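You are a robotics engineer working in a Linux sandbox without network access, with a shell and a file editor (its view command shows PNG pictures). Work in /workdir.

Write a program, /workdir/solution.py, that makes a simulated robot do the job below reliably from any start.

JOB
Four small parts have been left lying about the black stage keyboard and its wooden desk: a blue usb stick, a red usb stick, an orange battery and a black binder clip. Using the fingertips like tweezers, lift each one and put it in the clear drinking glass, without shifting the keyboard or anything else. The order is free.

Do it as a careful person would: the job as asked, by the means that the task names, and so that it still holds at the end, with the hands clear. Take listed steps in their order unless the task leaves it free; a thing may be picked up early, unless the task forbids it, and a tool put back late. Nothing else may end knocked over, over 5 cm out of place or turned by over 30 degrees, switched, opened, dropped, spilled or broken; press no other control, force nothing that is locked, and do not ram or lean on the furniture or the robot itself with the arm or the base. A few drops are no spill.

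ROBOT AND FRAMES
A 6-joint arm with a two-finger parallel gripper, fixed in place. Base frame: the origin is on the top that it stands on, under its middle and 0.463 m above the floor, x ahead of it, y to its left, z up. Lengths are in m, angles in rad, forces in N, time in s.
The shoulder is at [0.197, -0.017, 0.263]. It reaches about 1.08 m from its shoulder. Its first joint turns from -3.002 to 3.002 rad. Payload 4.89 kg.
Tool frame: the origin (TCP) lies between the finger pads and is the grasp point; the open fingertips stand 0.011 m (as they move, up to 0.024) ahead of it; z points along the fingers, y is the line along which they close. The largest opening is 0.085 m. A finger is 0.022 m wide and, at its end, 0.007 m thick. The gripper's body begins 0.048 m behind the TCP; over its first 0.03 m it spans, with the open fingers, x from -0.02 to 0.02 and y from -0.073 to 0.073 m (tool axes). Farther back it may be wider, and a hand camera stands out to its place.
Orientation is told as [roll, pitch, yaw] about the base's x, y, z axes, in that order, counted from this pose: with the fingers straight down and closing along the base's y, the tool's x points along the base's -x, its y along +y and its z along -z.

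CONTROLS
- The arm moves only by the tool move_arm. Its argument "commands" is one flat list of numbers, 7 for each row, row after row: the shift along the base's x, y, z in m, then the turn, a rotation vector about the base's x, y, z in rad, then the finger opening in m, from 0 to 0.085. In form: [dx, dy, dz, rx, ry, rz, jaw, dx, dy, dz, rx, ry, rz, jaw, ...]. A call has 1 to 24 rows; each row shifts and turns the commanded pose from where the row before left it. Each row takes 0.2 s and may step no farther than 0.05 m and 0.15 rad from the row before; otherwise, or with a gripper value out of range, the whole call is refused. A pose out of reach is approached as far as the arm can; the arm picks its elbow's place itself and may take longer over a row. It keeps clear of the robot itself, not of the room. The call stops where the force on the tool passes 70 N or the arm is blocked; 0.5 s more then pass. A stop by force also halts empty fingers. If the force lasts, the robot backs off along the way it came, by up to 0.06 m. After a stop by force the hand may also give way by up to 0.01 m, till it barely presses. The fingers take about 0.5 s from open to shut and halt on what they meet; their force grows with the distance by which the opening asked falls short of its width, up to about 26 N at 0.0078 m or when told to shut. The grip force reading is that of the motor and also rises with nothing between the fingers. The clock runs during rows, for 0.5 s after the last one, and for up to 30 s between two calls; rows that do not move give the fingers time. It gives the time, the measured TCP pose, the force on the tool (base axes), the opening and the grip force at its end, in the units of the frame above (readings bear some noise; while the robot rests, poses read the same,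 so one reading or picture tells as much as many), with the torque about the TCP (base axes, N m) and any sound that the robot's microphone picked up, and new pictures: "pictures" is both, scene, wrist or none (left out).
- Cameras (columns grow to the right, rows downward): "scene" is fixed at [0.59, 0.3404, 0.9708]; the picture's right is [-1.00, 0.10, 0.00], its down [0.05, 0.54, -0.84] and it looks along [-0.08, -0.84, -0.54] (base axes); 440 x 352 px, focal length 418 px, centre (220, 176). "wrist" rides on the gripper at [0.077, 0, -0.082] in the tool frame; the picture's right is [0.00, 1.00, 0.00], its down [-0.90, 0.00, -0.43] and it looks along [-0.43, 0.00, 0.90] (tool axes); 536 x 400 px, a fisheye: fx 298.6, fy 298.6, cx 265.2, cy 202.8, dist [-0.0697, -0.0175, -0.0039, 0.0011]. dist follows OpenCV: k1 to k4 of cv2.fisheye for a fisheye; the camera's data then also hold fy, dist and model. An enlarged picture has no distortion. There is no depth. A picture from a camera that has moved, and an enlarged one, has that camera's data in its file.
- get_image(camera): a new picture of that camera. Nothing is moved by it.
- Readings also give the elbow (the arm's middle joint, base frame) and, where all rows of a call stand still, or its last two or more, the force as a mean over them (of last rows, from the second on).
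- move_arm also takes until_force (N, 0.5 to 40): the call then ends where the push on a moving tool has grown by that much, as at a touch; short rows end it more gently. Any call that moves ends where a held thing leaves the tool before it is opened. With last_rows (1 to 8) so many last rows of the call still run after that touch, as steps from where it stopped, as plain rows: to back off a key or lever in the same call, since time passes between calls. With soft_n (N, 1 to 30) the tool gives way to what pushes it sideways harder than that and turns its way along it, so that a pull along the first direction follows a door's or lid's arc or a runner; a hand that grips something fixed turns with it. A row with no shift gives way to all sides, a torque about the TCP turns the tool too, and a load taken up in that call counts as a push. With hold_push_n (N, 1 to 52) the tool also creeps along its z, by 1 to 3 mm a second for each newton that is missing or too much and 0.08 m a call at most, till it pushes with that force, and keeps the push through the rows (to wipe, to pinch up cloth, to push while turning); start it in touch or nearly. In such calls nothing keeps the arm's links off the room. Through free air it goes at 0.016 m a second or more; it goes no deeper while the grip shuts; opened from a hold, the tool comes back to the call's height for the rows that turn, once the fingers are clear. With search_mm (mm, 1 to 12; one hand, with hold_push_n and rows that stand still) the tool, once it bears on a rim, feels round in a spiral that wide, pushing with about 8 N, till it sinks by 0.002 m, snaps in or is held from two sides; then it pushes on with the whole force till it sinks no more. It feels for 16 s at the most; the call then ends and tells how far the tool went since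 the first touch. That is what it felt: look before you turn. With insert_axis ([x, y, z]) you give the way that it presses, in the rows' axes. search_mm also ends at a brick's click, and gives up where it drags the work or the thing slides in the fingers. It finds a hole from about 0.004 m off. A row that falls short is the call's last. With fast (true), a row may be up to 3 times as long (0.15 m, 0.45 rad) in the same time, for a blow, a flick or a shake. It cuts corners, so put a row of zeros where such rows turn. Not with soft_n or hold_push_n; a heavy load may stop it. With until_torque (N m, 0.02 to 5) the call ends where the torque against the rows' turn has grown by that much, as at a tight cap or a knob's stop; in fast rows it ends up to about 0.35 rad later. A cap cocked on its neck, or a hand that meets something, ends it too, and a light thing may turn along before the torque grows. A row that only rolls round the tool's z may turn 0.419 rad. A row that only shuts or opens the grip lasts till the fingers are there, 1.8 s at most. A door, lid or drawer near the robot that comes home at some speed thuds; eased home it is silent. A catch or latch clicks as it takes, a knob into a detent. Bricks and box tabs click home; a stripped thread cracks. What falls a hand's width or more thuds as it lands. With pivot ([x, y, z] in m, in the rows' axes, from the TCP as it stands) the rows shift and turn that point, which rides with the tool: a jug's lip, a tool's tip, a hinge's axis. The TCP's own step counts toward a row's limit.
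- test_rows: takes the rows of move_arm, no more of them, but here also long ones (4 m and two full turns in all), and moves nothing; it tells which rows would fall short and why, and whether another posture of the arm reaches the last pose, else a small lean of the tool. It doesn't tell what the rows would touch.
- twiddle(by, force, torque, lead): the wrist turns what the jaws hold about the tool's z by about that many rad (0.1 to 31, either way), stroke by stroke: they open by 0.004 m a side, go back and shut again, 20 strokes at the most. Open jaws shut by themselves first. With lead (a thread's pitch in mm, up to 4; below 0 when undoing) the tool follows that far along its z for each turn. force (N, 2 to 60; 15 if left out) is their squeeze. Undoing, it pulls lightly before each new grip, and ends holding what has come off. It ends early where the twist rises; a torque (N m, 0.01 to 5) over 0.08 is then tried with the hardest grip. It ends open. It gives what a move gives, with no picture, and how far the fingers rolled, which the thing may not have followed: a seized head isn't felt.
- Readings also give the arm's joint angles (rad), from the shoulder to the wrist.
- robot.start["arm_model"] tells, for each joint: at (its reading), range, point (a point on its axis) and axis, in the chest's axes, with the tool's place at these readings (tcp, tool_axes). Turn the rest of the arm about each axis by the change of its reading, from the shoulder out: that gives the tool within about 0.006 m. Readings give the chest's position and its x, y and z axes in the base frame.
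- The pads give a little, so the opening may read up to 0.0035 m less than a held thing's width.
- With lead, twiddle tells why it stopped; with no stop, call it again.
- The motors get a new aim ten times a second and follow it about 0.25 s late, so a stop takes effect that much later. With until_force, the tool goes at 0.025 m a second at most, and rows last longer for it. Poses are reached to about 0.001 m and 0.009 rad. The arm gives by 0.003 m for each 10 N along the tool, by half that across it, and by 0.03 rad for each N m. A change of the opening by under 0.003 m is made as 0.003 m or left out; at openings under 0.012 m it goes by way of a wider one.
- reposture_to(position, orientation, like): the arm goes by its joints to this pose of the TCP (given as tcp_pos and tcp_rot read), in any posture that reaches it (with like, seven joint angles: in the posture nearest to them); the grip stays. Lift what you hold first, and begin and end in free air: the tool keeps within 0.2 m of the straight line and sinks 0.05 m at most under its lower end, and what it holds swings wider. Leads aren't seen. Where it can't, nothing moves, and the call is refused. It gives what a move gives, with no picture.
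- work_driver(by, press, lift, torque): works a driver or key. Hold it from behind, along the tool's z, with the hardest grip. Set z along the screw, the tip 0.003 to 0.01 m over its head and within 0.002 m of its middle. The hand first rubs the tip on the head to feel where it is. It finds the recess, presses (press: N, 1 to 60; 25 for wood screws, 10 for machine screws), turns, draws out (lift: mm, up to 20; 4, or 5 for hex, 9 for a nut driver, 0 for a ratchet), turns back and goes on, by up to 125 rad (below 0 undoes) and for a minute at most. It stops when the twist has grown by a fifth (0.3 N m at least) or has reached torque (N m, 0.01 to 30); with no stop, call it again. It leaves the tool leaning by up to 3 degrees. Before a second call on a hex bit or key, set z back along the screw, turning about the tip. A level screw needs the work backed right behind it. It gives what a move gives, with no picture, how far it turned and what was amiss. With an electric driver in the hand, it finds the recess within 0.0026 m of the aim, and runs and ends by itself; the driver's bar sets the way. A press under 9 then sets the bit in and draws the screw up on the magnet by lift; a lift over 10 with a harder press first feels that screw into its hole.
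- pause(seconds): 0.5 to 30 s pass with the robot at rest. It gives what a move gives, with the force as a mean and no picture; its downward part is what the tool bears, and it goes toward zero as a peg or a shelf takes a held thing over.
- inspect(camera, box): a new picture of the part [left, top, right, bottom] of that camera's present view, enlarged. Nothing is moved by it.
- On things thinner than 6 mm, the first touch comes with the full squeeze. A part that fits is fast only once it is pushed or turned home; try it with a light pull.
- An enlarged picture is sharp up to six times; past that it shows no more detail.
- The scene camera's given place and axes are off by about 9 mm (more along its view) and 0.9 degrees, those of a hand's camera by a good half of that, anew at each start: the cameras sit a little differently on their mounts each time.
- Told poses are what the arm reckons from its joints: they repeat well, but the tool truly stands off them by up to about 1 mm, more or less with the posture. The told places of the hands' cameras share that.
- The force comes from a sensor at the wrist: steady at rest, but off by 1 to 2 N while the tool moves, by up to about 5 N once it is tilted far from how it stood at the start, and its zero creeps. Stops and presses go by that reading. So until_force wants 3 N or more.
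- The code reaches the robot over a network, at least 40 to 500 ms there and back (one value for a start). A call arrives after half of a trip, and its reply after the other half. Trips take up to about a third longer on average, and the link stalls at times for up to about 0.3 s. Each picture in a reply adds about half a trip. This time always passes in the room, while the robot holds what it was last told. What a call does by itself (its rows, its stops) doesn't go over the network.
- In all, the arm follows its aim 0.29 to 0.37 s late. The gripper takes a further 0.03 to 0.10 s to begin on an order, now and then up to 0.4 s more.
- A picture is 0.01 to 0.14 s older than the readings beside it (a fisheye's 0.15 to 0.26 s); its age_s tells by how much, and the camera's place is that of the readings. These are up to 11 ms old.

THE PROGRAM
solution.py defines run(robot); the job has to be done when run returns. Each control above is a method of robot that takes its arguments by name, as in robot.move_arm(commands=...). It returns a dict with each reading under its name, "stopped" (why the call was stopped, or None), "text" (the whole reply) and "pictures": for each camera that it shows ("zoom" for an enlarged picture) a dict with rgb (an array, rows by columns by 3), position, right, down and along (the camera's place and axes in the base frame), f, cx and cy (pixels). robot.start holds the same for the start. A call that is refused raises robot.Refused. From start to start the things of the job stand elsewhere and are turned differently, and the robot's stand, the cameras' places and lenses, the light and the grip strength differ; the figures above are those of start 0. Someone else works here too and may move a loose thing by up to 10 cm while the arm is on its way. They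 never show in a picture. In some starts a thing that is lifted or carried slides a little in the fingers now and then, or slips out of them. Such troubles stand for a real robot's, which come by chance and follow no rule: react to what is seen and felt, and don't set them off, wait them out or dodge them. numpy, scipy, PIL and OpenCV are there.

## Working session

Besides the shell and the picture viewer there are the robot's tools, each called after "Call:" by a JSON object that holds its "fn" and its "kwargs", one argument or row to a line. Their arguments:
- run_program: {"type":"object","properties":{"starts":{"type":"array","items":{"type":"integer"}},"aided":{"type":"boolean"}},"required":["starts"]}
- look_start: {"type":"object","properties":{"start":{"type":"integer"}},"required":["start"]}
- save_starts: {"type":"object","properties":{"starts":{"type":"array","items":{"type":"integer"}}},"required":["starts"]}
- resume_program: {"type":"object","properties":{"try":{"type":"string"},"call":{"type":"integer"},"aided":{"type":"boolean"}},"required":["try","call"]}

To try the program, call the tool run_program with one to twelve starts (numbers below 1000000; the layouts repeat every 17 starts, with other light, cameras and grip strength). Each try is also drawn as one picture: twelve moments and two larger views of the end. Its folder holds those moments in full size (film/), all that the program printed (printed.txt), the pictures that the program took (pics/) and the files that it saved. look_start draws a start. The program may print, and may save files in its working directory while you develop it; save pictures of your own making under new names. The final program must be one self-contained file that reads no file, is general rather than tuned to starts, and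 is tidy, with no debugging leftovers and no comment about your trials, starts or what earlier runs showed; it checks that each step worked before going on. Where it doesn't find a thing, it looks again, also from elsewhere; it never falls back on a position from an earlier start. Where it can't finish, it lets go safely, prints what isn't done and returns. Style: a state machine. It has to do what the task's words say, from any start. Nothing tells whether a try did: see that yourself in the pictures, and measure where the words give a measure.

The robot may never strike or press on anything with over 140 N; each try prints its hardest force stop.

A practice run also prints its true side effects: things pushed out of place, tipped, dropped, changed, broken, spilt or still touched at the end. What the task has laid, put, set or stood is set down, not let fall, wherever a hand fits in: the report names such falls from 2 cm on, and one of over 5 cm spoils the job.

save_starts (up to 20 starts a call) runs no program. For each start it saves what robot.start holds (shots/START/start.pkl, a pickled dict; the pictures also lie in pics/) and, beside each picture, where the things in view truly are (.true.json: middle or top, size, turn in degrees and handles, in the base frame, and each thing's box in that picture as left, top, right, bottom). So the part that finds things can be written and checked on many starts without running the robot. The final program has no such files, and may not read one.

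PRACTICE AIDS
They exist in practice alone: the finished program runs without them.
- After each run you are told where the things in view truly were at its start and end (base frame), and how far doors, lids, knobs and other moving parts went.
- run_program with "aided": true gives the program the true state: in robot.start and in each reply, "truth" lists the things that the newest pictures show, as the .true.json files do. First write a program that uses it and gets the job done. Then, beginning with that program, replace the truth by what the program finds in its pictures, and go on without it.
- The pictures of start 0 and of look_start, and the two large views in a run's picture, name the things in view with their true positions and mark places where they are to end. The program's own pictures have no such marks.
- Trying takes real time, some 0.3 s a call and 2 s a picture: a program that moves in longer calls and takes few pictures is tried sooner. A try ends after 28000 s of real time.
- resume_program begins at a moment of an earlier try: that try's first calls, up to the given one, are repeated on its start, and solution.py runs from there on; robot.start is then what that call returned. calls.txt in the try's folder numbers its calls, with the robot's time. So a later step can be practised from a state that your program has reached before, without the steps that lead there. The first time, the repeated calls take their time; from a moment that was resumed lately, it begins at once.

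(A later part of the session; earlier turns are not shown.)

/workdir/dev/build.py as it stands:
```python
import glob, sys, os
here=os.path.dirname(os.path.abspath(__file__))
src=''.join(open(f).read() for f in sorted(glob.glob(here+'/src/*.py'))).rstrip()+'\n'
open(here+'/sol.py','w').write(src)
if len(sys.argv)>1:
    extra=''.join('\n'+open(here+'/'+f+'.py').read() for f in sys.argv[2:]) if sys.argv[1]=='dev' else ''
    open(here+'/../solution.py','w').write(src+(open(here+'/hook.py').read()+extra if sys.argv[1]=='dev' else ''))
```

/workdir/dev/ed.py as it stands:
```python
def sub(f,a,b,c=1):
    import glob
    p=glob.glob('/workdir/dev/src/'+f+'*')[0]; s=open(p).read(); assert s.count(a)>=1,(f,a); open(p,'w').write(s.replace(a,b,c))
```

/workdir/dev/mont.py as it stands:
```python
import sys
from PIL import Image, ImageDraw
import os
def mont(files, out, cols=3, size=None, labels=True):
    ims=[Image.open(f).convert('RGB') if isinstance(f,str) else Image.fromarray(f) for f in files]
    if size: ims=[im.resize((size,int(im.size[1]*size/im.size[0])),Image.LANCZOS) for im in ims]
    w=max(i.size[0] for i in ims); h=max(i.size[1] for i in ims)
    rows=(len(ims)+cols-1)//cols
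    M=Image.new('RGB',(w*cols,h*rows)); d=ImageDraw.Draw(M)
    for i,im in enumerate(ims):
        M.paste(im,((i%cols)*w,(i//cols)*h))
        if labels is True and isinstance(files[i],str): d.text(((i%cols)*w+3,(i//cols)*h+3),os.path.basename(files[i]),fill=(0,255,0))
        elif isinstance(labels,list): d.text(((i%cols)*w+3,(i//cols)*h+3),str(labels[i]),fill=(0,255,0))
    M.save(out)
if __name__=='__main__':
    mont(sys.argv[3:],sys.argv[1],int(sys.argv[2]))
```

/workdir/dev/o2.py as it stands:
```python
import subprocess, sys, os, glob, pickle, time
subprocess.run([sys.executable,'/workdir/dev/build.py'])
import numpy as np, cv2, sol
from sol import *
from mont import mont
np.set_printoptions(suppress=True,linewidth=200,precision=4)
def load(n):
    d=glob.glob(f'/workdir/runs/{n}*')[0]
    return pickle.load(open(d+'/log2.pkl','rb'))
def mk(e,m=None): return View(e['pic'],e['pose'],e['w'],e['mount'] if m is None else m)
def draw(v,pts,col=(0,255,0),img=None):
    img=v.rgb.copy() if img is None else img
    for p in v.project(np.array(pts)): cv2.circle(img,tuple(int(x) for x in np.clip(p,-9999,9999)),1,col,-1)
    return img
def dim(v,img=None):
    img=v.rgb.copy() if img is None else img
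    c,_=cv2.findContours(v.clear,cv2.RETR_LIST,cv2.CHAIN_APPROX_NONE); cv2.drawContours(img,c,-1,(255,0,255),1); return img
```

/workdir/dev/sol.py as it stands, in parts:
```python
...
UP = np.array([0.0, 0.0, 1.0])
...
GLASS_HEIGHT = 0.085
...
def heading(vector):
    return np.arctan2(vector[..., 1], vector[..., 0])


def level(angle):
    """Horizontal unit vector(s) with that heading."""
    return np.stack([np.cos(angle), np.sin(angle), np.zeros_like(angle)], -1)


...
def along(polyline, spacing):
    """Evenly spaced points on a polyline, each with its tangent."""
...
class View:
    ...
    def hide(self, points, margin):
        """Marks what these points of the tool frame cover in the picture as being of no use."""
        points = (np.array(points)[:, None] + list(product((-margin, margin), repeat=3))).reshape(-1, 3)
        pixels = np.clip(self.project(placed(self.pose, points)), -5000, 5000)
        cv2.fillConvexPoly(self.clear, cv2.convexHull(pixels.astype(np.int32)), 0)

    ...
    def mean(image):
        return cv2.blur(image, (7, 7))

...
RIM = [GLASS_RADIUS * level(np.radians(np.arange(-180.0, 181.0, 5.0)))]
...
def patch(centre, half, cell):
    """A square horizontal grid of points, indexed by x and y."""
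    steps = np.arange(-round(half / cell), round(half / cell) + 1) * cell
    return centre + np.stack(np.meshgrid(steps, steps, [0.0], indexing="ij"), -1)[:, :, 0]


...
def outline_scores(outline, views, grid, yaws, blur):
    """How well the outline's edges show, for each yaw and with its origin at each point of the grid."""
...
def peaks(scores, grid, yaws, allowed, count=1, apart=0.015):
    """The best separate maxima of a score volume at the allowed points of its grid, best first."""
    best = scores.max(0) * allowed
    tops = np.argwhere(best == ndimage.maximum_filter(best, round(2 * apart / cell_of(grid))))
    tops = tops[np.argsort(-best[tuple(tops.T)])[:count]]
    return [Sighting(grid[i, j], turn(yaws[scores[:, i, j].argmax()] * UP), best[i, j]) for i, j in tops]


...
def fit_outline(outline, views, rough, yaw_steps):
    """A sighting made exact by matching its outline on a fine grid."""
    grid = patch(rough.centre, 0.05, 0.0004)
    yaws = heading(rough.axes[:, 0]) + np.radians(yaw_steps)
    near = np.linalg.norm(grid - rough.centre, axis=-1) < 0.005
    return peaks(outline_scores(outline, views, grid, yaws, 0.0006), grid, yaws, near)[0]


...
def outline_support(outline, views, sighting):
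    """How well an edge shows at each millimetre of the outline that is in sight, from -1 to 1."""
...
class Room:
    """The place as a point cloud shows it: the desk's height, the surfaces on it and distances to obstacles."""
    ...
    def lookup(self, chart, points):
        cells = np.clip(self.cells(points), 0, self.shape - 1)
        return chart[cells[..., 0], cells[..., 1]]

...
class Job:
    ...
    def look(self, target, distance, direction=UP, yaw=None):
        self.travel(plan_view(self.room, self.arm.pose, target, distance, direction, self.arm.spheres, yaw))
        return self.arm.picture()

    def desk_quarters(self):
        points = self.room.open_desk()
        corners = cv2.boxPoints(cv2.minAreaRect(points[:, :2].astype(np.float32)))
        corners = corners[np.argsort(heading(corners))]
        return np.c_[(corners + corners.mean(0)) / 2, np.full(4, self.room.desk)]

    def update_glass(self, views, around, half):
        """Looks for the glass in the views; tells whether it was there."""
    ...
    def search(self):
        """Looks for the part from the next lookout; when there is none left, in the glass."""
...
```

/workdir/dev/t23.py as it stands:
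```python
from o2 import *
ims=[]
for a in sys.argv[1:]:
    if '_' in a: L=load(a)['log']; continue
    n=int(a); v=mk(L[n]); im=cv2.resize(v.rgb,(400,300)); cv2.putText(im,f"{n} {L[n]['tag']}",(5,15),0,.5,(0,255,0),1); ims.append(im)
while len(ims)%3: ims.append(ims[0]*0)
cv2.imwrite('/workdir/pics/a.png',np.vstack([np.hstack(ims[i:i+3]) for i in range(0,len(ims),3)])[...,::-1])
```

```bash
cd /workdir/dev; python story.py 031_start116 031_start119 031_start121; grep -n -B12 -A6 "slipped" ../runs/031_start116/trace.txt | cut -c1-220
```

```text
031_start116 
   BIN: P(0.31,-0.55,0.33 l0.0) <has been moved c55> s1 s1 P(0.34,-0.51,0.33 l0.0) OK 
   BAT: P(0.44,-0.65,0.33 l0.0) OK 
   BLU: P(0.68,-0.27,0.44 l0.3) <SLIP c141> s1 s14 <isnt where it was thought to c206> s3 s17 s2 <isnt where it was thought to c286> s2 <isnt where it was thought to c302> 
   RED: P(0.79,-0.19,0.42 l0.0) OK s5 
   BLU: <isnt where it was thought to c355> s3 <isnt where it was thought to c373> <isnt where it was thought to c381> s2 <isnt where it was thought to c396> s3
031_start119 
   BIN: P(0.36,-0.53,0.33 l0.0) OK 
   BAT: P(0.44,-0.65,0.33 l0.0) OK 
   BLU: P(0.68,-0.27,0.44 l0.3) OK 
   RED: P(0.79,-0.20,0.42 l0.0) <SLIP c137> s1 s1 <isnt where it was thought to c151> s1 P(0.59,-0.44,0.33 l0.6 w08/22) OK
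031_start121 
   BIN: P(0.35,-0.46,0.33 l0.0) <has been moved c55> s1 s1 P(0.35,-0.56,0.33 l0.0) OK 
   BAT: P(0.44,-0.65,0.33 l0.0) <SLIP c105> s1 s1 P(0.34,-0.50,0.33 l0.0) OK 
   BLU: P(0.67,-0.27,0.44 l0.1) OK 
   RED: P(0.79,-0.20,0.42 l0.0) OK
132-[256.7 c134 r608]    plan_view  [ 0.3361 -0.5578  0.5199  0.      0.     -2.5343] 0.0s
133-[256.7 c134 r609]    plan_route  [ 0.3929 -0.5508  0.5699  0.002   0.0039 -2.4354] [ 0.3634 -0.5515  0.5355  0.0026  0.004  -2.5046] 0.6s
134-[259.9 c136 r618]    find_rim [60] None 0.3s
135-[259.9 c136 r618]    plan_view  [ 0.3984 -0.6728  0.502  -0.     -0.25   -3.2   ] 0.0s
136-[259.9 c136 r618]    plan_route  [ 0.3824 -0.5509  0.4808 -0.0032 -0.0041 -2.5343] [ 0.4125 -0.5697  0.4679 -0.0052 -0.2511 -3.1978] 0.6s
137-[265.3 c138 r631]    find_rim [61] None 0.3s
138-[265.3 c138 r631]    plan_view  [ 0.5053 -0.5371  0.472  -0.     -0.5    -3.3044] 0.0s
139-[265.3 c138 r632]    plan_route  [ 0.4448 -0.6327  0.4682  0.0008 -0.2614 -3.2007] [ 0.4759 -0.5894  0.4413  0.0078 -0.4431 -3.2803] 0.6s
140-[269.2 c140 r641]    find_rim [62] None 0.3s
141-[269.2 c140 r641]    plan_view  [ 0.4812 -0.3959  0.5199  0.      0.     -3.2578] 0.0s
142-[269.2 c140 r642]    plan_route  [ 0.4919 -0.4544  0.4734  0.0016 -0.4792 -3.2978] [ 0.4888 -0.428   0.4908  0.0007 -0.1694 -3.266 ] 0.6s
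143-[269.2 c141 r650]    !! stopped in row 11: the held thing left the tool; the commanded pose is now the measured one
144:[272.8 c141 r650]    EXC Setback('the blue USB stick slipped out of the fingers')
145-[272.8 c141 r650] == recover blue USB stick [ 0.4808 -0.3965  0.5199 -0.007   0.0008 -3.2582] w 0.0
146-[272.8 c141 r650]    plan_view  [ 0.4056 -0.5241  0.6049  0.      0.     -3.1224] 0.0s
147-[272.8 c142 r654]    !! heard: thud
148-[275.1 c143 r657]    find_rim [63] None 0.3s
149-[275.1 c143 r657]    plan_view  [ 0.3282 -0.5285  0.5199  0.      0.     -3.2218] 0.0s
150-[277.3 c145 r663]    find_rim [64] None 0.3s
```

View /workdir/runs/031_start116/film.png

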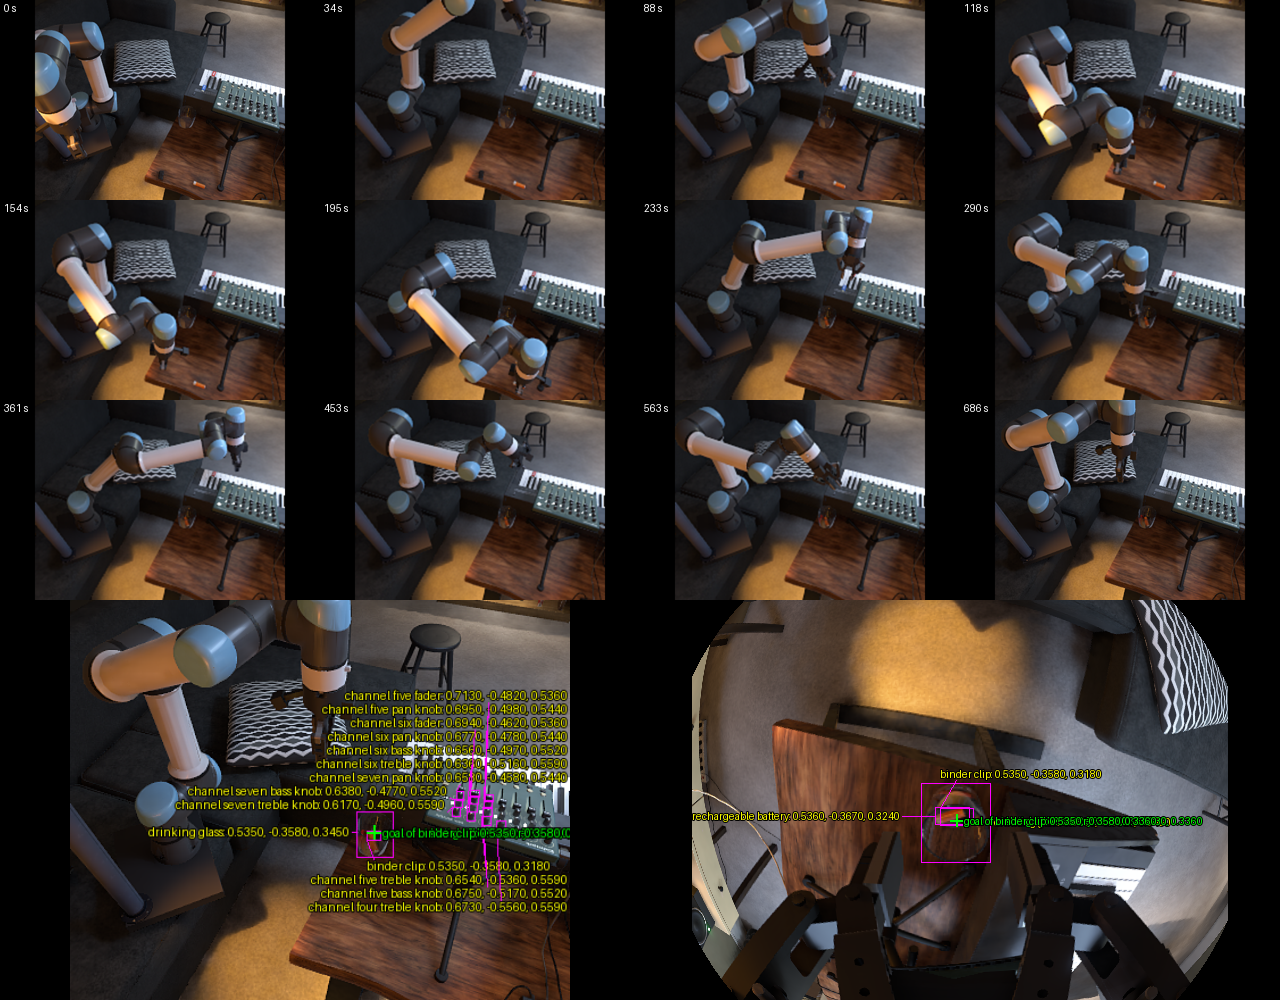

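```bash
cd /workdir/dev; grep -n "find_rim\|== " ../runs/031_start116/trace.txt | sed -n 1,100p | cut -c1-130; python t23.py 031_start116 57 58 59 62 63 64 65 66 67
```

```text
1:[0.0 c0 r0] == survey  [ 0.0864 -0.466   0.6207  0.     -0.     -0.001 ] w 0.0851
8:[56.0 c38 r201]    find_rim [14, 16, 18] [ 0.5337 -0.3559  0.3872] 12.9s
13:[56.0 c38 r231] == gauge  [ 0.4702 -0.3989  0.6679  0.001  -0.2495  0.1698] w 0.0851
15:[91.1 c41 r270]    find_rim [20] None 1.3s
20:[103.0 c45 r284] == choose  [ 0.4448 -0.447   0.4292 -0.004   0.005   0.002 ] w 0.0179
21:[103.0 c45 r284] == aim binder clip [ 0.4448 -0.447   0.4292 -0.004   0.005   0.002 ] w 0.0179
23:[105.4 c47 r290]    find_rim [21] None 1.3s
24:[107.6 c50 r296]    find_rim [23] None 1.0s
28:[111.1 c52 r308] == approach binder clip [ 0.3087 -0.5484  0.4294  0.0017 -0.0011 -0.562 ] w 0.0464
32:[115.4 c55 r317] == recover binder clip [ 0.3089 -0.5479  0.3545  0.0017 -0.0011 -0.562 ] w 0.0464
34:[121.4 c58 r326]    find_rim [27] [ 0.5352 -0.3559  0.3869] 1.2s
35:[121.4 c58 r326] == choose binder clip [ 0.5744 -0.3745  0.6047 -0.0027 -0.001  -0.44  ] w 0.0464
36:[121.4 c58 r326] == search binder clip [ 0.5744 -0.3745  0.6047 -0.0027 -0.001  -0.44  ] w 0.0464
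37:[121.4 c58 r326] == review binder clip [ 0.5744 -0.3745  0.6047 -0.0027 -0.001  -0.44  ] w 0.0464
39:[126.5 c60 r335]    find_rim [28] [ 0.5364 -0.3563  0.3869] 0.6s
41:[126.5 c61 r339] == search binder clip [ 0.476  -0.4057  0.4353  0.1741 -0.1772 -2.5037] w 0.0464
43:[130.7 c63 r346]    find_rim [30] None 0.6s
45:[130.7 c64 r349] == aim binder clip [ 0.2741 -0.5724  0.4903  0.0016  0.0032 -2.631 ] w 0.0464
47:[135.7 c66 r358]    find_rim [32] None 0.5s
48:[137.9 c69 r364]    find_rim [34] None 0.3s
52:[141.6 c71 r372] == approach binder clip [ 0.3423 -0.51    0.4297  0.0009 -0.0027 -3.6142] w 0.0464
56:[148.7 c75 r385] == pinch binder clip [ 0.3424 -0.51    0.3304 -0.0054  0.0005 -3.6212] w 0.0464
61:[159.1 c79 r403] == carry binder clip [ 0.3424 -0.5091  0.4293 -0.     -0.0045 -3.6142] w 0.0319
64:[164.2 c81 r416]    find_rim [38] [ 0.5353 -0.3563  0.3869] 0.3s
65:[165.9 c82 r419] == insert binder clip [ 0.5371 -0.3552  0.4301  0.0599 -0.1017 -2.6179] w 0.0319
69:[174.6 c86 r434] == confirm binder clip [ 0.5366 -0.355   0.4293  0.0579 -0.1098 -2.6163] w 0.0357
71:[176.3 c88 r439]    find_rim [40] [ 0.5357 -0.3567  0.3869] 0.2s
73:[176.3 c89 r441] == tick_off binder clip [ 0.4762 -0.4061  0.4363  0.1757 -0.1739 -2.5101] w 0.0357
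74:[176.3 c89 r441] == choose binder clip [ 0.4762 -0.4061  0.4363  0.1757 -0.1739 -2.5101] w 0.0357
75:[176.3 c89 r441] == aim battery [ 0.4762 -0.4061  0.4363  0.1757 -0.1739 -2.5101] w 0.0357
78:[181.3 c91 r447]    find_rim [42] None 0.3s
79:[183.5 c94 r453]    find_rim [44] None 0.3s
84:[186.1 c96 r457] == approach battery [ 0.4384 -0.6514  0.4313 -0.005   0.0049 -3.9212] w 0.0277
88:[193.0 c100 r468] == pinch battery [ 0.438  -0.6511  0.3313  0.0007 -0.0064 -3.9302] w 0.0277
93:[203.3 c104 r488] == carry battery [ 0.4377 -0.6499  0.4312  0.0014  0.0014 -3.9282] w 0.0137
96:[211.8 c107 r509]    find_rim [48] [ 0.5368 -0.3555  0.3869] 0.2s
97:[213.5 c108 r513] == insert battery [ 0.5413 -0.3597  0.4322  0.0019 -0.118  -2.0118] w 0.0137
101:[222.8 c112 r532] == confirm battery [ 0.5414 -0.3594  0.4324  0.0012 -0.1176 -2.0097] w 0.0175
103:[225.1 c114 r537]    find_rim [50] [ 0.5361 -0.3566  0.3869] 0.2s
105:[225.1 c115 r539] == tick_off battery [ 0.4772 -0.4052  0.4351  0.1744 -0.1797 -2.5086] w 0.0175
106:[225.1 c115 r539] == choose battery [ 0.4772 -0.4052  0.4351  0.1744 -0.1797 -2.5086] w 0.0175
107:[225.1 c115 r539] == aim blue USB stick [ 0.4772 -0.4052  0.4351  0.1744 -0.1797 -2.5086] w 0.0175
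110:[228.6 c117 r545]    find_rim [52] None 0.2s
111:[230.8 c120 r552]    find_rim [54] [ 0.4506 -0.5232  0.3869] 0.2s
116:[233.5 c122 r557] == approach blue USB stick [ 0.6848 -0.2641  0.4934 -0.1822  0.1757 -2.3574] w 0.0323
120:[238.3 c126 r566] == pinch blue USB stick [ 0.6759 -0.2734  0.4469 -0.1898  0.1779 -2.3501] w 0.0323
125:[246.5 c130 r581] == carry blue USB stick [ 0.6846 -0.2642  0.4929 -0.1802  0.1833 -2.3495] w 0.0179
128:[252.2 c132 r596]    find_rim [58] None 0.3s
131:[256.7 c134 r608]    find_rim [59] None 0.3s
134:[259.9 c136 r618]    find_rim [60] None 0.3s
137:[265.3 c138 r631]    find_rim [61] None 0.3s
140:[269.2 c140 r641]    find_rim [62] None 0.3s
145:[272.8 c141 r650] == recover blue USB stick [ 0.4808 -0.3965  0.5199 -0.007   0.0008 -3.2582] w 0.0
148:[275.1 c143 r657]    find_rim [63] None 0.3s
150:[277.3 c145 r663]    find_rim [64] None 0.3s
152:[280.0 c147 r669]    find_rim [65] None 0.3s
154:[282.7 c149 r675]    find_rim [66] None 0.3s
156:[285.4 c151 r683]    find_rim [67] [ 0.5345 -0.3573  0.3869] 0.4s
157:[285.4 c151 r683] == choose blue USB stick [ 0.4816 -0.3964  0.52   -0.0018  0.0022 -3.2582] w 0.0
158:[285.4 c151 r683] == search blue USB stick [ 0.4816 -0.3964  0.52   -0.0018  0.0022 -3.2582] w 0.0
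159:[285.4 c151 r683] == review blue USB stick [ 0.4816 -0.3964  0.52   -0.0018  0.0022 -3.2582] w 0.0
161:[287.5 c153 r688]    find_rim [68] [ 0.536  -0.3562  0.3869] 0.3s
163:[287.5 c154 r690] == search blue USB stick [ 0.4572 -0.3548  0.4355  0.0023 -0.2545 -3.1941] w 0.0
165:[289.8 c156 r697]    find_rim [70] [ 0.5334 -0.3562  0.3869] 0.3s
167:[289.8 c157 r698] == search blue USB stick [ 0.4365 -0.3909  0.4894 -0.002   0.0003 -3.2952] w 0.0
169:[292.2 c159 r703]    find_rim [72] [ 0.5349 -0.3574  0.3869] 0.2s
171:[292.2 c160 r705] == search blue USB stick [ 0.4874 -0.3355  0.4733  0.0016 -0.249  -3.135 ] w 0.0
173:[295.1 c162 r712]    find_rim [74] None 0.2s
175:[295.1 c163 r714] == search blue USB stick [ 0.3406 -0.4625  0.4905  0.002   0.002  -3.135 ] w 0.0
177:[298.0 c165 r720]    find_rim [76] [ 0.5341 -0.3566  0.3869] 0.2s
179:[298.0 c166 r722] == search blue USB stick [ 0.5011 -0.4239  0.4754 -0.1769 -0.1764 -3.2844] w 0.0
182:[301.1 c168 r729]    find_rim [78] None 0.3s
184:[301.1 c169 r731] == search blue USB stick [ 0.4374 -0.514   0.4901 -0.0006 -0.0019 -3.4382] w 0.0
186:[312.5 c172 r751]    find_rim [80] [ 0.5346 -0.3561  0.3869] 0.2s
188:[312.5 c173 r753] == search blue USB stick [ 0.5725 -0.2746  0.5265 -0.5284 -0.5296  2.02  ] w 0.0
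190:[316.1 c175 r759]    find_rim [82] None 0.2s
192:[316.1 c176 r762] == search blue USB stick [ 0.378  -0.534   0.4898 -0.002   0.      1.557 ] w 0.0
194:[326.9 c180 r782]    find_rim [84] None 0.2s
196:[326.9 c181 r784] == search blue USB stick [ 0.4957 -0.5825  0.4734 -0.0016 -0.2453 -3.0442] w 0.0
199:[330.8 c183 r793]    find_rim [86] None 0.3s
201:[330.8 c184 r795] == search blue USB stick [ 0.5965 -0.2466  0.5977  0.0029 -0.0046 -2.964 ] w 0.0
204:[334.8 c186 r803]    find_rim [88] [ 0.5372 -0.3557  0.3869] 0.3s
206:[334.8 c187 r806] == search blue USB stick [ 0.5207 -0.5095  0.4574 -0.0009 -0.7541 -3.2476] w 0.0
208:[338.3 c189 r813]    find_rim [90] None 0.2s
210:[338.3 c190 r815] == search blue USB stick [ 0.4394 -0.6254  0.4897 -0.0011  0.0026 -3.5382] w 0.0
213:[342.6 c192 r824]    find_rim [92] None 0.3s
215:[342.6 c193 r826] == search blue USB stick [ 0.6491 -0.2939  0.5736  0.0029 -0.2494 -3.3358] w 0.0
218:[347.0 c195 r835]    find_rim [94] None 0.2s
220:[347.0 c196 r837] == search blue USB stick [ 0.5182 -0.6342  0.473  -0.174  -0.1744 -3.8224] w 0.0
223:[351.9 c198 r846]    find_rim [96] None 0.2s
225:[351.9 c199 r847] == aim blue USB stick [ 0.6999 -0.1838  0.5858 -0.0025 -0.0089 -3.1992] w 0.0
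227:[359.1 c202 r857]    find_rim [98] None 0.2s
228:[361.2 c205 r862]    find_rim [100] None 0.2s
233:[361.2 c206 r863] == recover blue USB stick [ 0.874  -0.2408  0.4756 -0.1147 -0.2587 -0.4103] w 0.0479
236:[365.1 c208 r871]    find_rim [102] [ 0.5349 -0.3561  0.3869] 0.3s
237:[365.1 c208 r871] == choose blue USB stick [ 0.5776 -0.3746  0.6052  0.0036 -0.0017 -0.445 ] w 0.0479
238:[365.1 c208 r871] == search blue USB stick [ 0.5776 -0.3746  0.6052  0.0036 -0.0017 -0.445 ] w 0.0479
240:[373.4 c212 r883]    find_rim [103] None 0.2s
242:[373.4 c213 r885] == search blue USB stick [ 0.7612 -0.3206  0.5751 -0.1753 -0.1774 -3.3634] w 0.0479
244:[375.7 c215 r888]    find_rim [105] None 0.2s
```

View /workdir/pics/a.png

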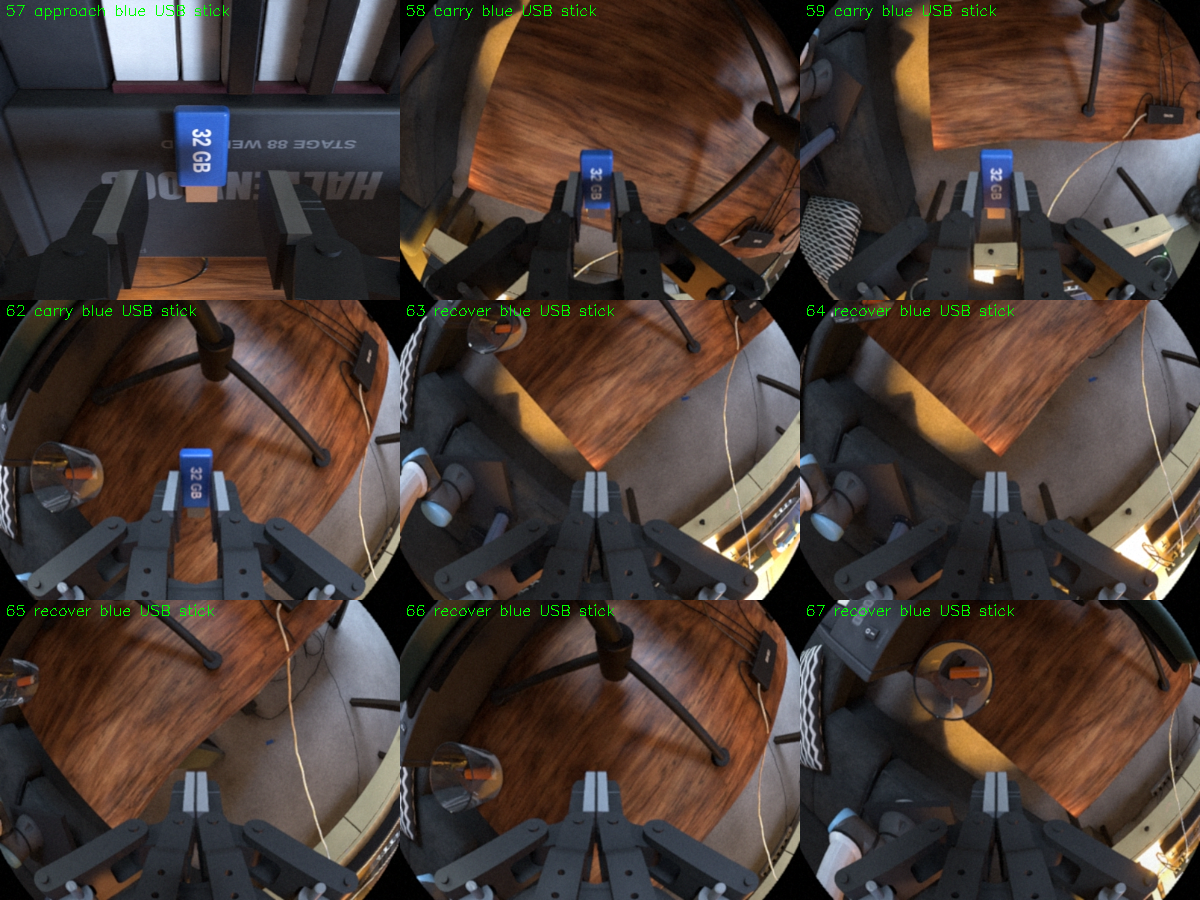

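```bash
cd /workdir/dev; python t23.py 031_start116 52 54 56; ls ../runs | grep -E "^0(19|21|24|25|26|27|31)" | wc -l; du -sh ../runs; df -h /workdir | tail -1; python - <<'E'
import glob,re,numpy as np
for d in sorted(glob.glob('/workdir/runs/0[123]*')):
    try: t=open(d+'/trace.txt').read()
    except: continue
    P=[(m[0],np.array([float(x) for x in m[1].split()])) for m in re.findall(r'find_rim \[([\d, ]+)\] \[([^\]]+)\]',t)]
    j=[(P[i][0],P[i-1][1][:2].round(3).tolist(),P[i][1][:2].round(3).tolist()) for i in range(1,len(P)) if np.linalg.norm(P[i][1]-P[i-1][1])>0.008]
    if j: print(d[14:],len(P),j)
E
```

```text
67
16G	../runs
/dev/vda        252G   17G   65G  21% /
013_start2 33 [('65', [0.53, -0.385], [0.498, -0.326]), ('67', [0.498, -0.326], [0.528, -0.384])]
013_start7 28 [('26', [0.453, -0.469], [0.398, -0.546])]
015_start29 13 [('41', [0.449, -0.434], [0.442, -0.52]), ('45', [0.442, -0.52], [0.448, -0.433])]
015_start32 12 [('27', [0.5, -0.392], [0.418, -0.453]), ('34', [0.418, -0.453], [0.499, -0.39])]
018_start26 63 [('49', [0.403, -0.503], [0.537, -0.379]), ('52', [0.537, -0.379], [0.404, -0.504])]
018_start31 52 [('27', [0.535, -0.356], [0.473, -0.432])]
018_start32 104 [('40', [0.499, -0.392], [0.416, -0.45]), ('46', [0.416, -0.45], [0.5, -0.39]), ('263', [0.501, -0.389], [0.42, -0.409]), ('267', [0.42, -0.409], [0.386, -0.455]), ('269', [0.386, -0.455], [0.5, -0.386])]
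018_start33 63 [('79', [0.49, -0.427], [0.605, -0.5]), ('94', [0.605, -0.5], [0.393, -0.652]), ('107', [0.393, -0.652], [0.493, -0.426])]
019_start40 12 [('31', [0.516, -0.404], [0.417, -0.457]), ('37', [0.417, -0.457], [0.515, -0.405])]
021_start52 16 [('20', [0.455, -0.427], [0.408, -0.462])]
022_start39 40 [('163', [0.489, -0.472], [0.516, -0.466])]
023_start69 10 [('28', [0.454, -0.428], [0.505, -0.418])]
027_start100 55 [('27', [0.497, -0.39], [0.538, -0.343])]
027_start107 66 [('37', [0.488, -0.47], [0.507, -0.537])]
031_start116 36 [('54', [0.536, -0.357], [0.451, -0.523]), ('67', [0.451, -0.523], [0.534, -0.357])]
```

View /workdir/pics/a.png

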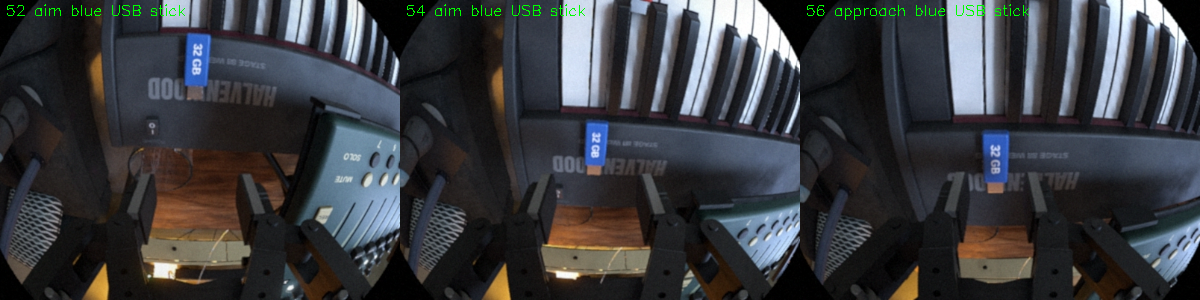

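```bash
cd /workdir/dev; cat > t48.py <<'E'
from o2 import *
import re
part=int(sys.argv[1]); out=[]
runs=[d for d in sorted(glob.glob('/workdir/runs/0[123]*')) if d.split('/')[-1][:3] in ('018','019','021','024','025','026','027','031') and os.path.exists(d+'/log2.pkl')]
for d in runs[part::2]:
    t=open(d+'/trace.txt').read()
    P=[(int(m[0].split(',')[-1]),np.array([float(x) for x in m[1].split()])) for m in re.findall(r'find_rim \[([\d, ]+)\] \[([^\]]+)\]',t)]
    if len(P)<5: continue
    g=np.median([p for _,p in P],0); first=min(n for n,p in P if np.linalg.norm(p-g)<0.005 and n>P[0][0]) if np.linalg.norm(P[0][1]-g)>0.008 else P[0][0]
    D=pickle.load(open(d+'/log2.pkl','rb')); room=Room(D['cloud']); room.desk=D['desk']
    used={int(m.split(',')[-1]) for m in re.findall(r'find_rim \[([\d, ]+)\]',t)}
    ns=[n for n in sorted(used) if n>first][:45]
    for n in ns:
        e=D['log'][n]; v=mk(e)
        if e['tag'].startswith('carry'): v.hide([(x,y,z) for x in (-0.03,0.025) for y in (-0.009,0.009) for z in (0.016,0.024)],0.004)
        grid=patch(np.r_[g[:2],room.desk+GLASS_HEIGHT],0.165,0.0015)
        ok=(room.lookup(room.inland,grid)>0.005)&(room.lookup(room.raised,grid)<0.5)
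        for rough in peaks(outline_scores(RIM,[v],grid,[0.0],0.0015),grid,[0.0],ok,5,0.005):
            ex=fit_outline(RIM,[v],rough,[0.0]); s=outline_support(RIM,[v],ex)
            if len(s)<20: continue
            r=ex.centre-v.origin; dist=np.linalg.norm(r)
            out.append((d.split('/')[-1],n,e['tag'].split()[0],np.linalg.norm((ex.centre-g)[:2]),len(s)/len(along(RIM[0],0.001)[0]),np.percentile(s,22),s.mean(),ex.score,rough.score,dist,-r[2]/dist,np.percentile(s,10)))
    del D
pickle.dump(out,open(f'/tmp/rims{part}.pkl','wb'))
E
(OMP_NUM_THREADS=1 python t48.py 0 & sleep 3; OMP_NUM_THREADS=1 python t48.py 1; wait) 2>&1 | tail -5; ls -la /tmp/rims*
```

```text
-rw-r--r-- 1 agent agent 757487 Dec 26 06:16 /tmp/rims0.pkl
-rw-r--r-- 1 agent agent 770229 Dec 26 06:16 /tmp/rims1.pkl
```

```bash
cd /workdir/dev; cat > t49.py <<'E'
import pickle,numpy as np
R=pickle.load(open('/tmp/rims0.pkl','rb'))+pickle.load(open('/tmp/rims1.pkl','rb'))
A=np.array([r[3:] for r in R]); err,sight,weak,mean,sc,rsc,dist,steep,p10=A.T
np.set_printoptions(precision=2,suppress=True,linewidth=200)
F=(err>0.012)&(sight>0.6)&(weak>0.10)
print('views',len({r[:2] for r in R}))
for i in sorted(np.flatnonzero(F),key=lambda i:-weak[i])[:30]: print(R[i][:3],A[i])
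best={}
for i,r in enumerate(R):
    if err[i]<0.005 and (r[:2] not in best or weak[i]>weak[best[r[:2]]]): best[r[:2]]=i
T=np.array(list(best.values()))
for tag in ('carry','confirm','review','recover','aim','search','gauge','set_down'):
    k=T[[R[i][2]==tag for i in T]]; k=k[sight[k]>0.4]
    if len(k): print(tag,len(k),'weak',np.percentile(weak[k],(1,5,25,50)),'sight',np.percentile(sight[k],(1,5,50)),'steep',np.percentile(steep[k],(1,5,50)),'dist',np.percentile(dist[k],(5,50,99)),'rsc',np.percentile(rsc[k],(1,5,50)))
E
python t49.py
```

```text
views 1710
('027_start100', 87, 'aim') [ 0.19  0.67  0.21  0.51  0.32  0.07  0.47  0.37 -0.09]
('031_start116', 54, 'aim') [0.19 0.64 0.2  0.46 0.28 0.06 0.49 0.36 0.03]
('027_start100', 81, 'carry') [0.02 0.65 0.14 0.37 0.26 0.37 0.15 0.92 0.02]
('025_start79', 43, 'aim') [ 0.1   0.61  0.13  0.48  0.28  0.16  0.47  0.36 -0.07]
('027_start100', 77, 'aim') [ 0.11  0.61  0.12  0.36  0.21  0.21  0.24  0.53 -0.08]
('019_start44', 28, 'confirm') [ 0.16  0.71  0.11  0.37  0.25  0.21  0.21  0.71 -0.18]
('018_start24', 44, 'search') [0.18 0.64 0.11 0.36 0.23 0.2  0.26 0.71 0.02]
carry 255 weak [0.17 0.29 0.39 0.49] sight [0.5  0.54 0.61] steep [0.75 0.79 0.86] dist [0.14 0.15 0.17] rsc [0.34 0.36 0.41]
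confirm 243 weak [0.28 0.33 0.46 0.55] sight [1. 1. 1.] steep [0.97 0.98 0.99] dist [0.14 0.15 0.16] rsc [0.57 0.59 0.68]
review 111 weak [0.18 0.37 0.5  0.62] sight [0.81 1.   1.  ] steep [0.77 0.98 0.99] dist [0.14 0.15 0.36] rsc [0.39 0.56 0.68]
recover 75 weak [0.11 0.22 0.38 0.46] sight [0.96 1.   1.  ] steep [0.83 0.99 0.99] dist [0.29 0.3  0.32] rsc [0.41 0.59 0.7 ]
aim 228 weak [-0.03 -0.    0.06  0.19] sight [0.41 0.45 0.72] steep [0.38 0.43 0.6 ] dist [0.13 0.21 0.42] rsc [0.1  0.14 0.28]
search 160 weak [0.01 0.08 0.22 0.4 ] sight [0.46 0.52 1.  ] steep [0.47 0.6  0.85] dist [0.18 0.22 0.41] rsc [0.21 0.27 0.51]
gauge 46 weak [0.01 0.02 0.07 0.15] sight [0.42 0.49 0.97] steep [0.51 0.57 0.65] dist [0.16 0.19 0.23] rsc [0.16 0.17 0.35]
set_down 2 weak [0.2  0.21 0.25 0.3 ] sight [0.52 0.54 0.76] steep [0.74 0.74 0.76] dist [0.13 0.15 0.17] rsc [0.33 0.34 0.43]
```

```bash
cd /workdir/dev; cat >> t49.py <<'E'
k=T[(weak[T]>0.17)&(sight[T]>0.4)]; print('true accepted',len(k),np.sort(rsc[k])[:12])
E
python t49.py | tail -1; cat > t50.py <<'E'
from o2 import *
import re
runs=[d for d in sorted(glob.glob('/workdir/runs/0[23]*')) if d.split('/')[-1][:3] in ('025','026','031') and os.path.exists(d+'/log2.pkl')]
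for d in runs[int(sys.argv[1])::2]:
    t=open(d+'/trace.txt').read()
    m=re.search(r'find_rim \[([\d, ]+)\] \[([^\]]+)\]',t); n=int(m[1].split(',')[-1]); g=np.array([float(x) for x in m[2].split()])
    D=pickle.load(open(d+'/log2.pkl','rb')); mount=D['log'][n+2]['mount']
    vs=[mk(e,mount) for e in D['log'][:n+1] if e['pic'].get('dist') is not None]
    grid=patch(g,0.09,0.0015); rough=peaks(outline_scores(RIM,vs,grid,[0.0],0.0015),grid,[0.0],True,1,0.005)[0]
    ex=fit_outline(RIM,vs,rough,[0.0]); s=outline_support(RIM,vs,ex)
    print(d[-12:],len(vs),round(rough.score,2),round(np.percentile(s,22),2),flush=True)
E
(OMP_NUM_THREADS=1 python t50.py 0 & sleep 3; OMP_NUM_THREADS=1 python t50.py 1; wait) 2>&1 | sort -k3 -n | head -8
```

```text
true accepted 953 [0.1  0.15 0.16 0.16 0.17 0.18 0.18 0.18 0.19 0.19 0.19 0.2 ]
/025_start73 15 0.38 0.28
/026_start88 16 0.44 0.29
/026_start81 16 0.45 0.32
031_start117 16 0.46 0.34
/026_start89 16 0.48 0.32
/026_start83 16 0.49 0.32
031_start116 16 0.49 0.33
/026_start90 16 0.51 0.39
```

```bash
cd /workdir/dev; python - <<'E'
from ed import sub
sub('c','''    for rough in peaks(outline_scores(RIM, views, grid, [0.0], 0.0015), grid, [0.0], allowed, 5, 0.005):
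''','''    candidates = peaks(outline_scores(RIM, views, grid, [0.0], 0.0015), grid, [0.0], allowed, 5, 0.005)
    for rough in (each for each in candidates if each.score > 0.2):
''')
sub('e','''        targets = list(self.desk_quarters()) if self.room.glass is None else [self.room.glass, *self.desk_quarters()]
        for direction in (UP, UP - 0.6 * level(heading(self.room.middle))):
            for target in targets:
                if self.update_glass([self.look(target, 0.3, direction)], target, 0.16):
                    return
''','''        """Looks for the glass where it last was and all over the desk; with a part in hand, from low down first."""
        targets = list(self.desk_quarters()) if self.room.glass is None else [self.room.glass, *self.desk_quarters()]
        rounds = [(0.15, UP), (0.3, UP), (0.3, UP - 0.6 * level(heading(self.room.middle)))]
        for (distance, direction), target in product(rounds[self.arm.held is None:], targets):
            if self.update_glass([self.look(target, distance, direction)], target, 0.16):
                return
''')
E
grep -n "!!\|feel\|EXC\|plan_insertion" ../runs/031_start121/trace.txt | cut -c1-170; python t23.py 031_start121 $(python - <<'E'
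from o2 import *
L=load('031_start121')['log']; print(*[i for i,e in enumerate(L) if e['tag'].startswith(('insert','carry'))])
E
)
```

```text
16:[104.7 c42 r299]    feel True err mm [-0.  -0.3 -0.5 -0.  -2.  -2. ] z 0.3331 F [0.7, 0.3, 0.4]
17:[104.7 c43 r303]    !! stopped in row 10: the force on the tool changed by as much as was asked; the commanded pose now lies on the row's line, as far along as the too
18:[107.5 c44 r305]    !! stopped in row 4: the force on the tool changed by as much as was asked; the commanded pose now lies on the row's line, as far along as the tool
19:[109.0 c44 r305]    feel False err mm [ 0.3 -0.4  6.9  4.   4.   5. ] z 0.3265 F [0.1, 0.6, 0.4]
29:[126.3 c53 r339]    feel True err mm [-0.4  0.1  0.1 -0.2  4.2 -5.2] z 0.3544 F [0.7, 0.0, 0.4]
31:[126.3 c55 r343]    EXC Setback('the binder clip has been moved')
53:[158.9 c72 r405]    feel True err mm [ 0.4 -0.1  0.3  0.2 -7.3  7.1] z 0.3546 F [1.0, 0.0, 0.2]
55:[162.4 c75 r413]    feel True err mm [-0.4  0.1 -0.6 -0.6  1.9 -2.9] z 0.3297 F [0.4, 1.5, 0.6]
57:[164.5 c76 r416]    feel True err mm [-0.4  0.2 -0.2 -0.6  1.9 -2.9] z 0.3261 F [0.0, 1.0, 0.1]
59:[168.0 c78 r422]    feel True err mm [ 0.  -0.1  0.   0.   0.   0. ] z 0.3341 F [0.9, 0.6, -0.3]
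60:[173.3 c79 r431]    feel True err mm [-0.3 -0.   0.2 -0.6  1.9 -2.9] z 0.4298 F [0.2, 0.8, 0.2]
62:[173.3 c79 r431]    plan_insertion  [ 0.529  -0.3842  0.4304 -0.     -0.12   -0.2175] [ 0.5324 -0.3842  0.3734 -0.     -0.12   -0.2175] 0.4s
65:[184.6 c83 r453]    feel True err mm [ 0.6 -0.2  0.2  2.1 -0.3  1.1] z 0.3736 F [-0.3, 0.1, 0.2]
84:[210.2 c97 r502]    feel True err mm [ 0.3  0.  -0.2 -1.4  4.2 -2.7] z 0.3551 F [-0.3, 0.6, 0.4]
86:[213.4 c100 r510]    feel True err mm [-0.3  0.4  0.2 -4.2 -1.4  5.3] z 0.3315 F [0.3, 0.3, 0.9]
88:[215.7 c101 r512]    feel True err mm [ 0.2 -0.2  0.2 -3.5 -0.7 -3.7] z 0.3275 F [0.4, 0.2, 0.2]
90:[219.3 c103 r519]    feel True err mm [-0.1 -0.2 -0.5  0.   0.   0. ] z 0.3351 F [0.7, 0.3, -0.3]
91:[224.6 c104 r529]    feel True err mm [-0.1 -0.4  0.7  0.   2.8 -4.7] z 0.4313 F [0.4, 0.0, 0.0]
93:[224.6 c104 r529]    plan_insertion  [ 0.5316 -0.3891  0.4323 -0.06   -0.1039 -2.6598] [ 0.5348 -0.3909  0.3705 -0.06   -0.1039 -2.6598] 0.4s
95:[224.6 c105 r538]    !! stopped in row 12: the held thing left the tool; the commanded pose is now the measured one
96:[228.6 c105 r538]    EXC Setback('the battery slipped out of the fingers')
119:[251.9 c121 r588]    feel True err mm [-0.4 -0.4 -0.   1.4 -2.4 -3.8] z 0.3553 F [-0.1, 0.7, 0.3]
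121:[255.1 c124 r595]    feel True err mm [ 0.2  0.1  0.2 -2.4  2.7  3.2] z 0.3315 F [0.3, 0.2, 0.2]
123:[257.4 c125 r598]    feel True err mm [ 0.3  0.5  0.4 -2.9  0.7  3.2] z 0.3277 F [0.6, 0.0, 0.3]
125:[261.0 c127 r605]    feel True err mm [-0.2 -0.2 -0.6  0.   0.   0. ] z 0.3351 F [0.8, 0.8, 0.0]
126:[266.3 c128 r614]    feel True err mm [-0.1  0.4  0.7  2.4 -2.7 -4.8] z 0.4313 F [0.4, 0.7, -0.6]
128:[266.3 c128 r615]    plan_insertion  [ 0.5318 -0.3798  0.4322 -0.     -0.12   -1.1346] [ 0.5355 -0.3798  0.3705 -0.     -0.12   -1.1346] 0.4s
132:[281.6 c133 r648]    feel True err mm [ 0.5 -0.6 -0.7 -2.8  5.1  0.2] z 0.3698 F [-0.2, 0.8, 0.1]
152:[307.6 c148 r695]    feel True err mm [-0.7  0.4 -0.  -0.6 -0.5 -3.2] z 0.4698 F [0.3, 0.2, 0.7]
154:[311.0 c151 r703]    feel True err mm [0.2 0.3 0.7 2.5 5.3 3.5] z 0.4465 F [-0.5, 0.1, 0.4]
156:[313.3 c152 r706]    feel True err mm [-0.3  0.2 -0.4 -1.6 -3.   1.9] z 0.4414 F [1.1, -0.2, 0.5]
158:[316.8 c154 r716]    feel True err mm [ 0.8 -0.3 -0.4  0.   0.   0. ] z 0.4491 F [0.6, 0.8, -0.2]
159:[319.9 c155 r722]    feel True err mm [-0.1  0.5 -0.2  1.1  3.9  3.6] z 0.4916 F [0.3, 0.7, -0.5]
161:[319.9 c155 r722]    plan_insertion  [ 0.5273 -0.3748  0.4335 -0.1039 -0.06    1.3123] [ 0.529  -0.3778  0.3763 -0.1039 -0.06    1.3123] 0.4s
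165:[331.4 c159 r746]    feel True err mm [-0.1 -0.6 -0.5 -1.4  0.8  4.4] z 0.3758 F [0.1, 1.1, 0.0]
184:[356.7 c174 r790]    feel True err mm [ 0.3 -0.2 -0.4  1.4  2.6 -1.5] z 0.4516 F [1.2, 0.7, 0.9]
186:[360.1 c177 r797]    feel True err mm [ 0.6 -0.3 -0.1  1.4  2.6 -1.5] z 0.4279 F [-0.1, 1.0, 0.2]
188:[362.1 c178 r800]    feel True err mm [-0.2  0.6  0.4 -4.1 -4.8 -1.5] z 0.4244 F [1.0, 0.7, 0.2]
190:[365.7 c180 r810]    feel True err mm [ 0.2 -0.3 -0.5  0.   0.   0. ] z 0.432 F [0.7, 0.4, -0.3]
191:[368.8 c181 r816]    feel True err mm [-1.4 -0.   0.3 -0.2  1.3 -0.5] z 0.4743 F [0.0, 0.5, -0.6]
193:[368.8 c181 r817]    plan_insertion  [ 0.5287 -0.382   0.4319  0.      0.     -1.4393] [ 0.5287 -0.382   0.3745  0.      0.     -1.4393] 0.4s
197:[381.4 c185 r845]    feel True err mm [ 0.2 -0.6 -0.1 -5.  -0.6 -2.7] z 0.3744 F [0.2, 0.2, 0.4]
```

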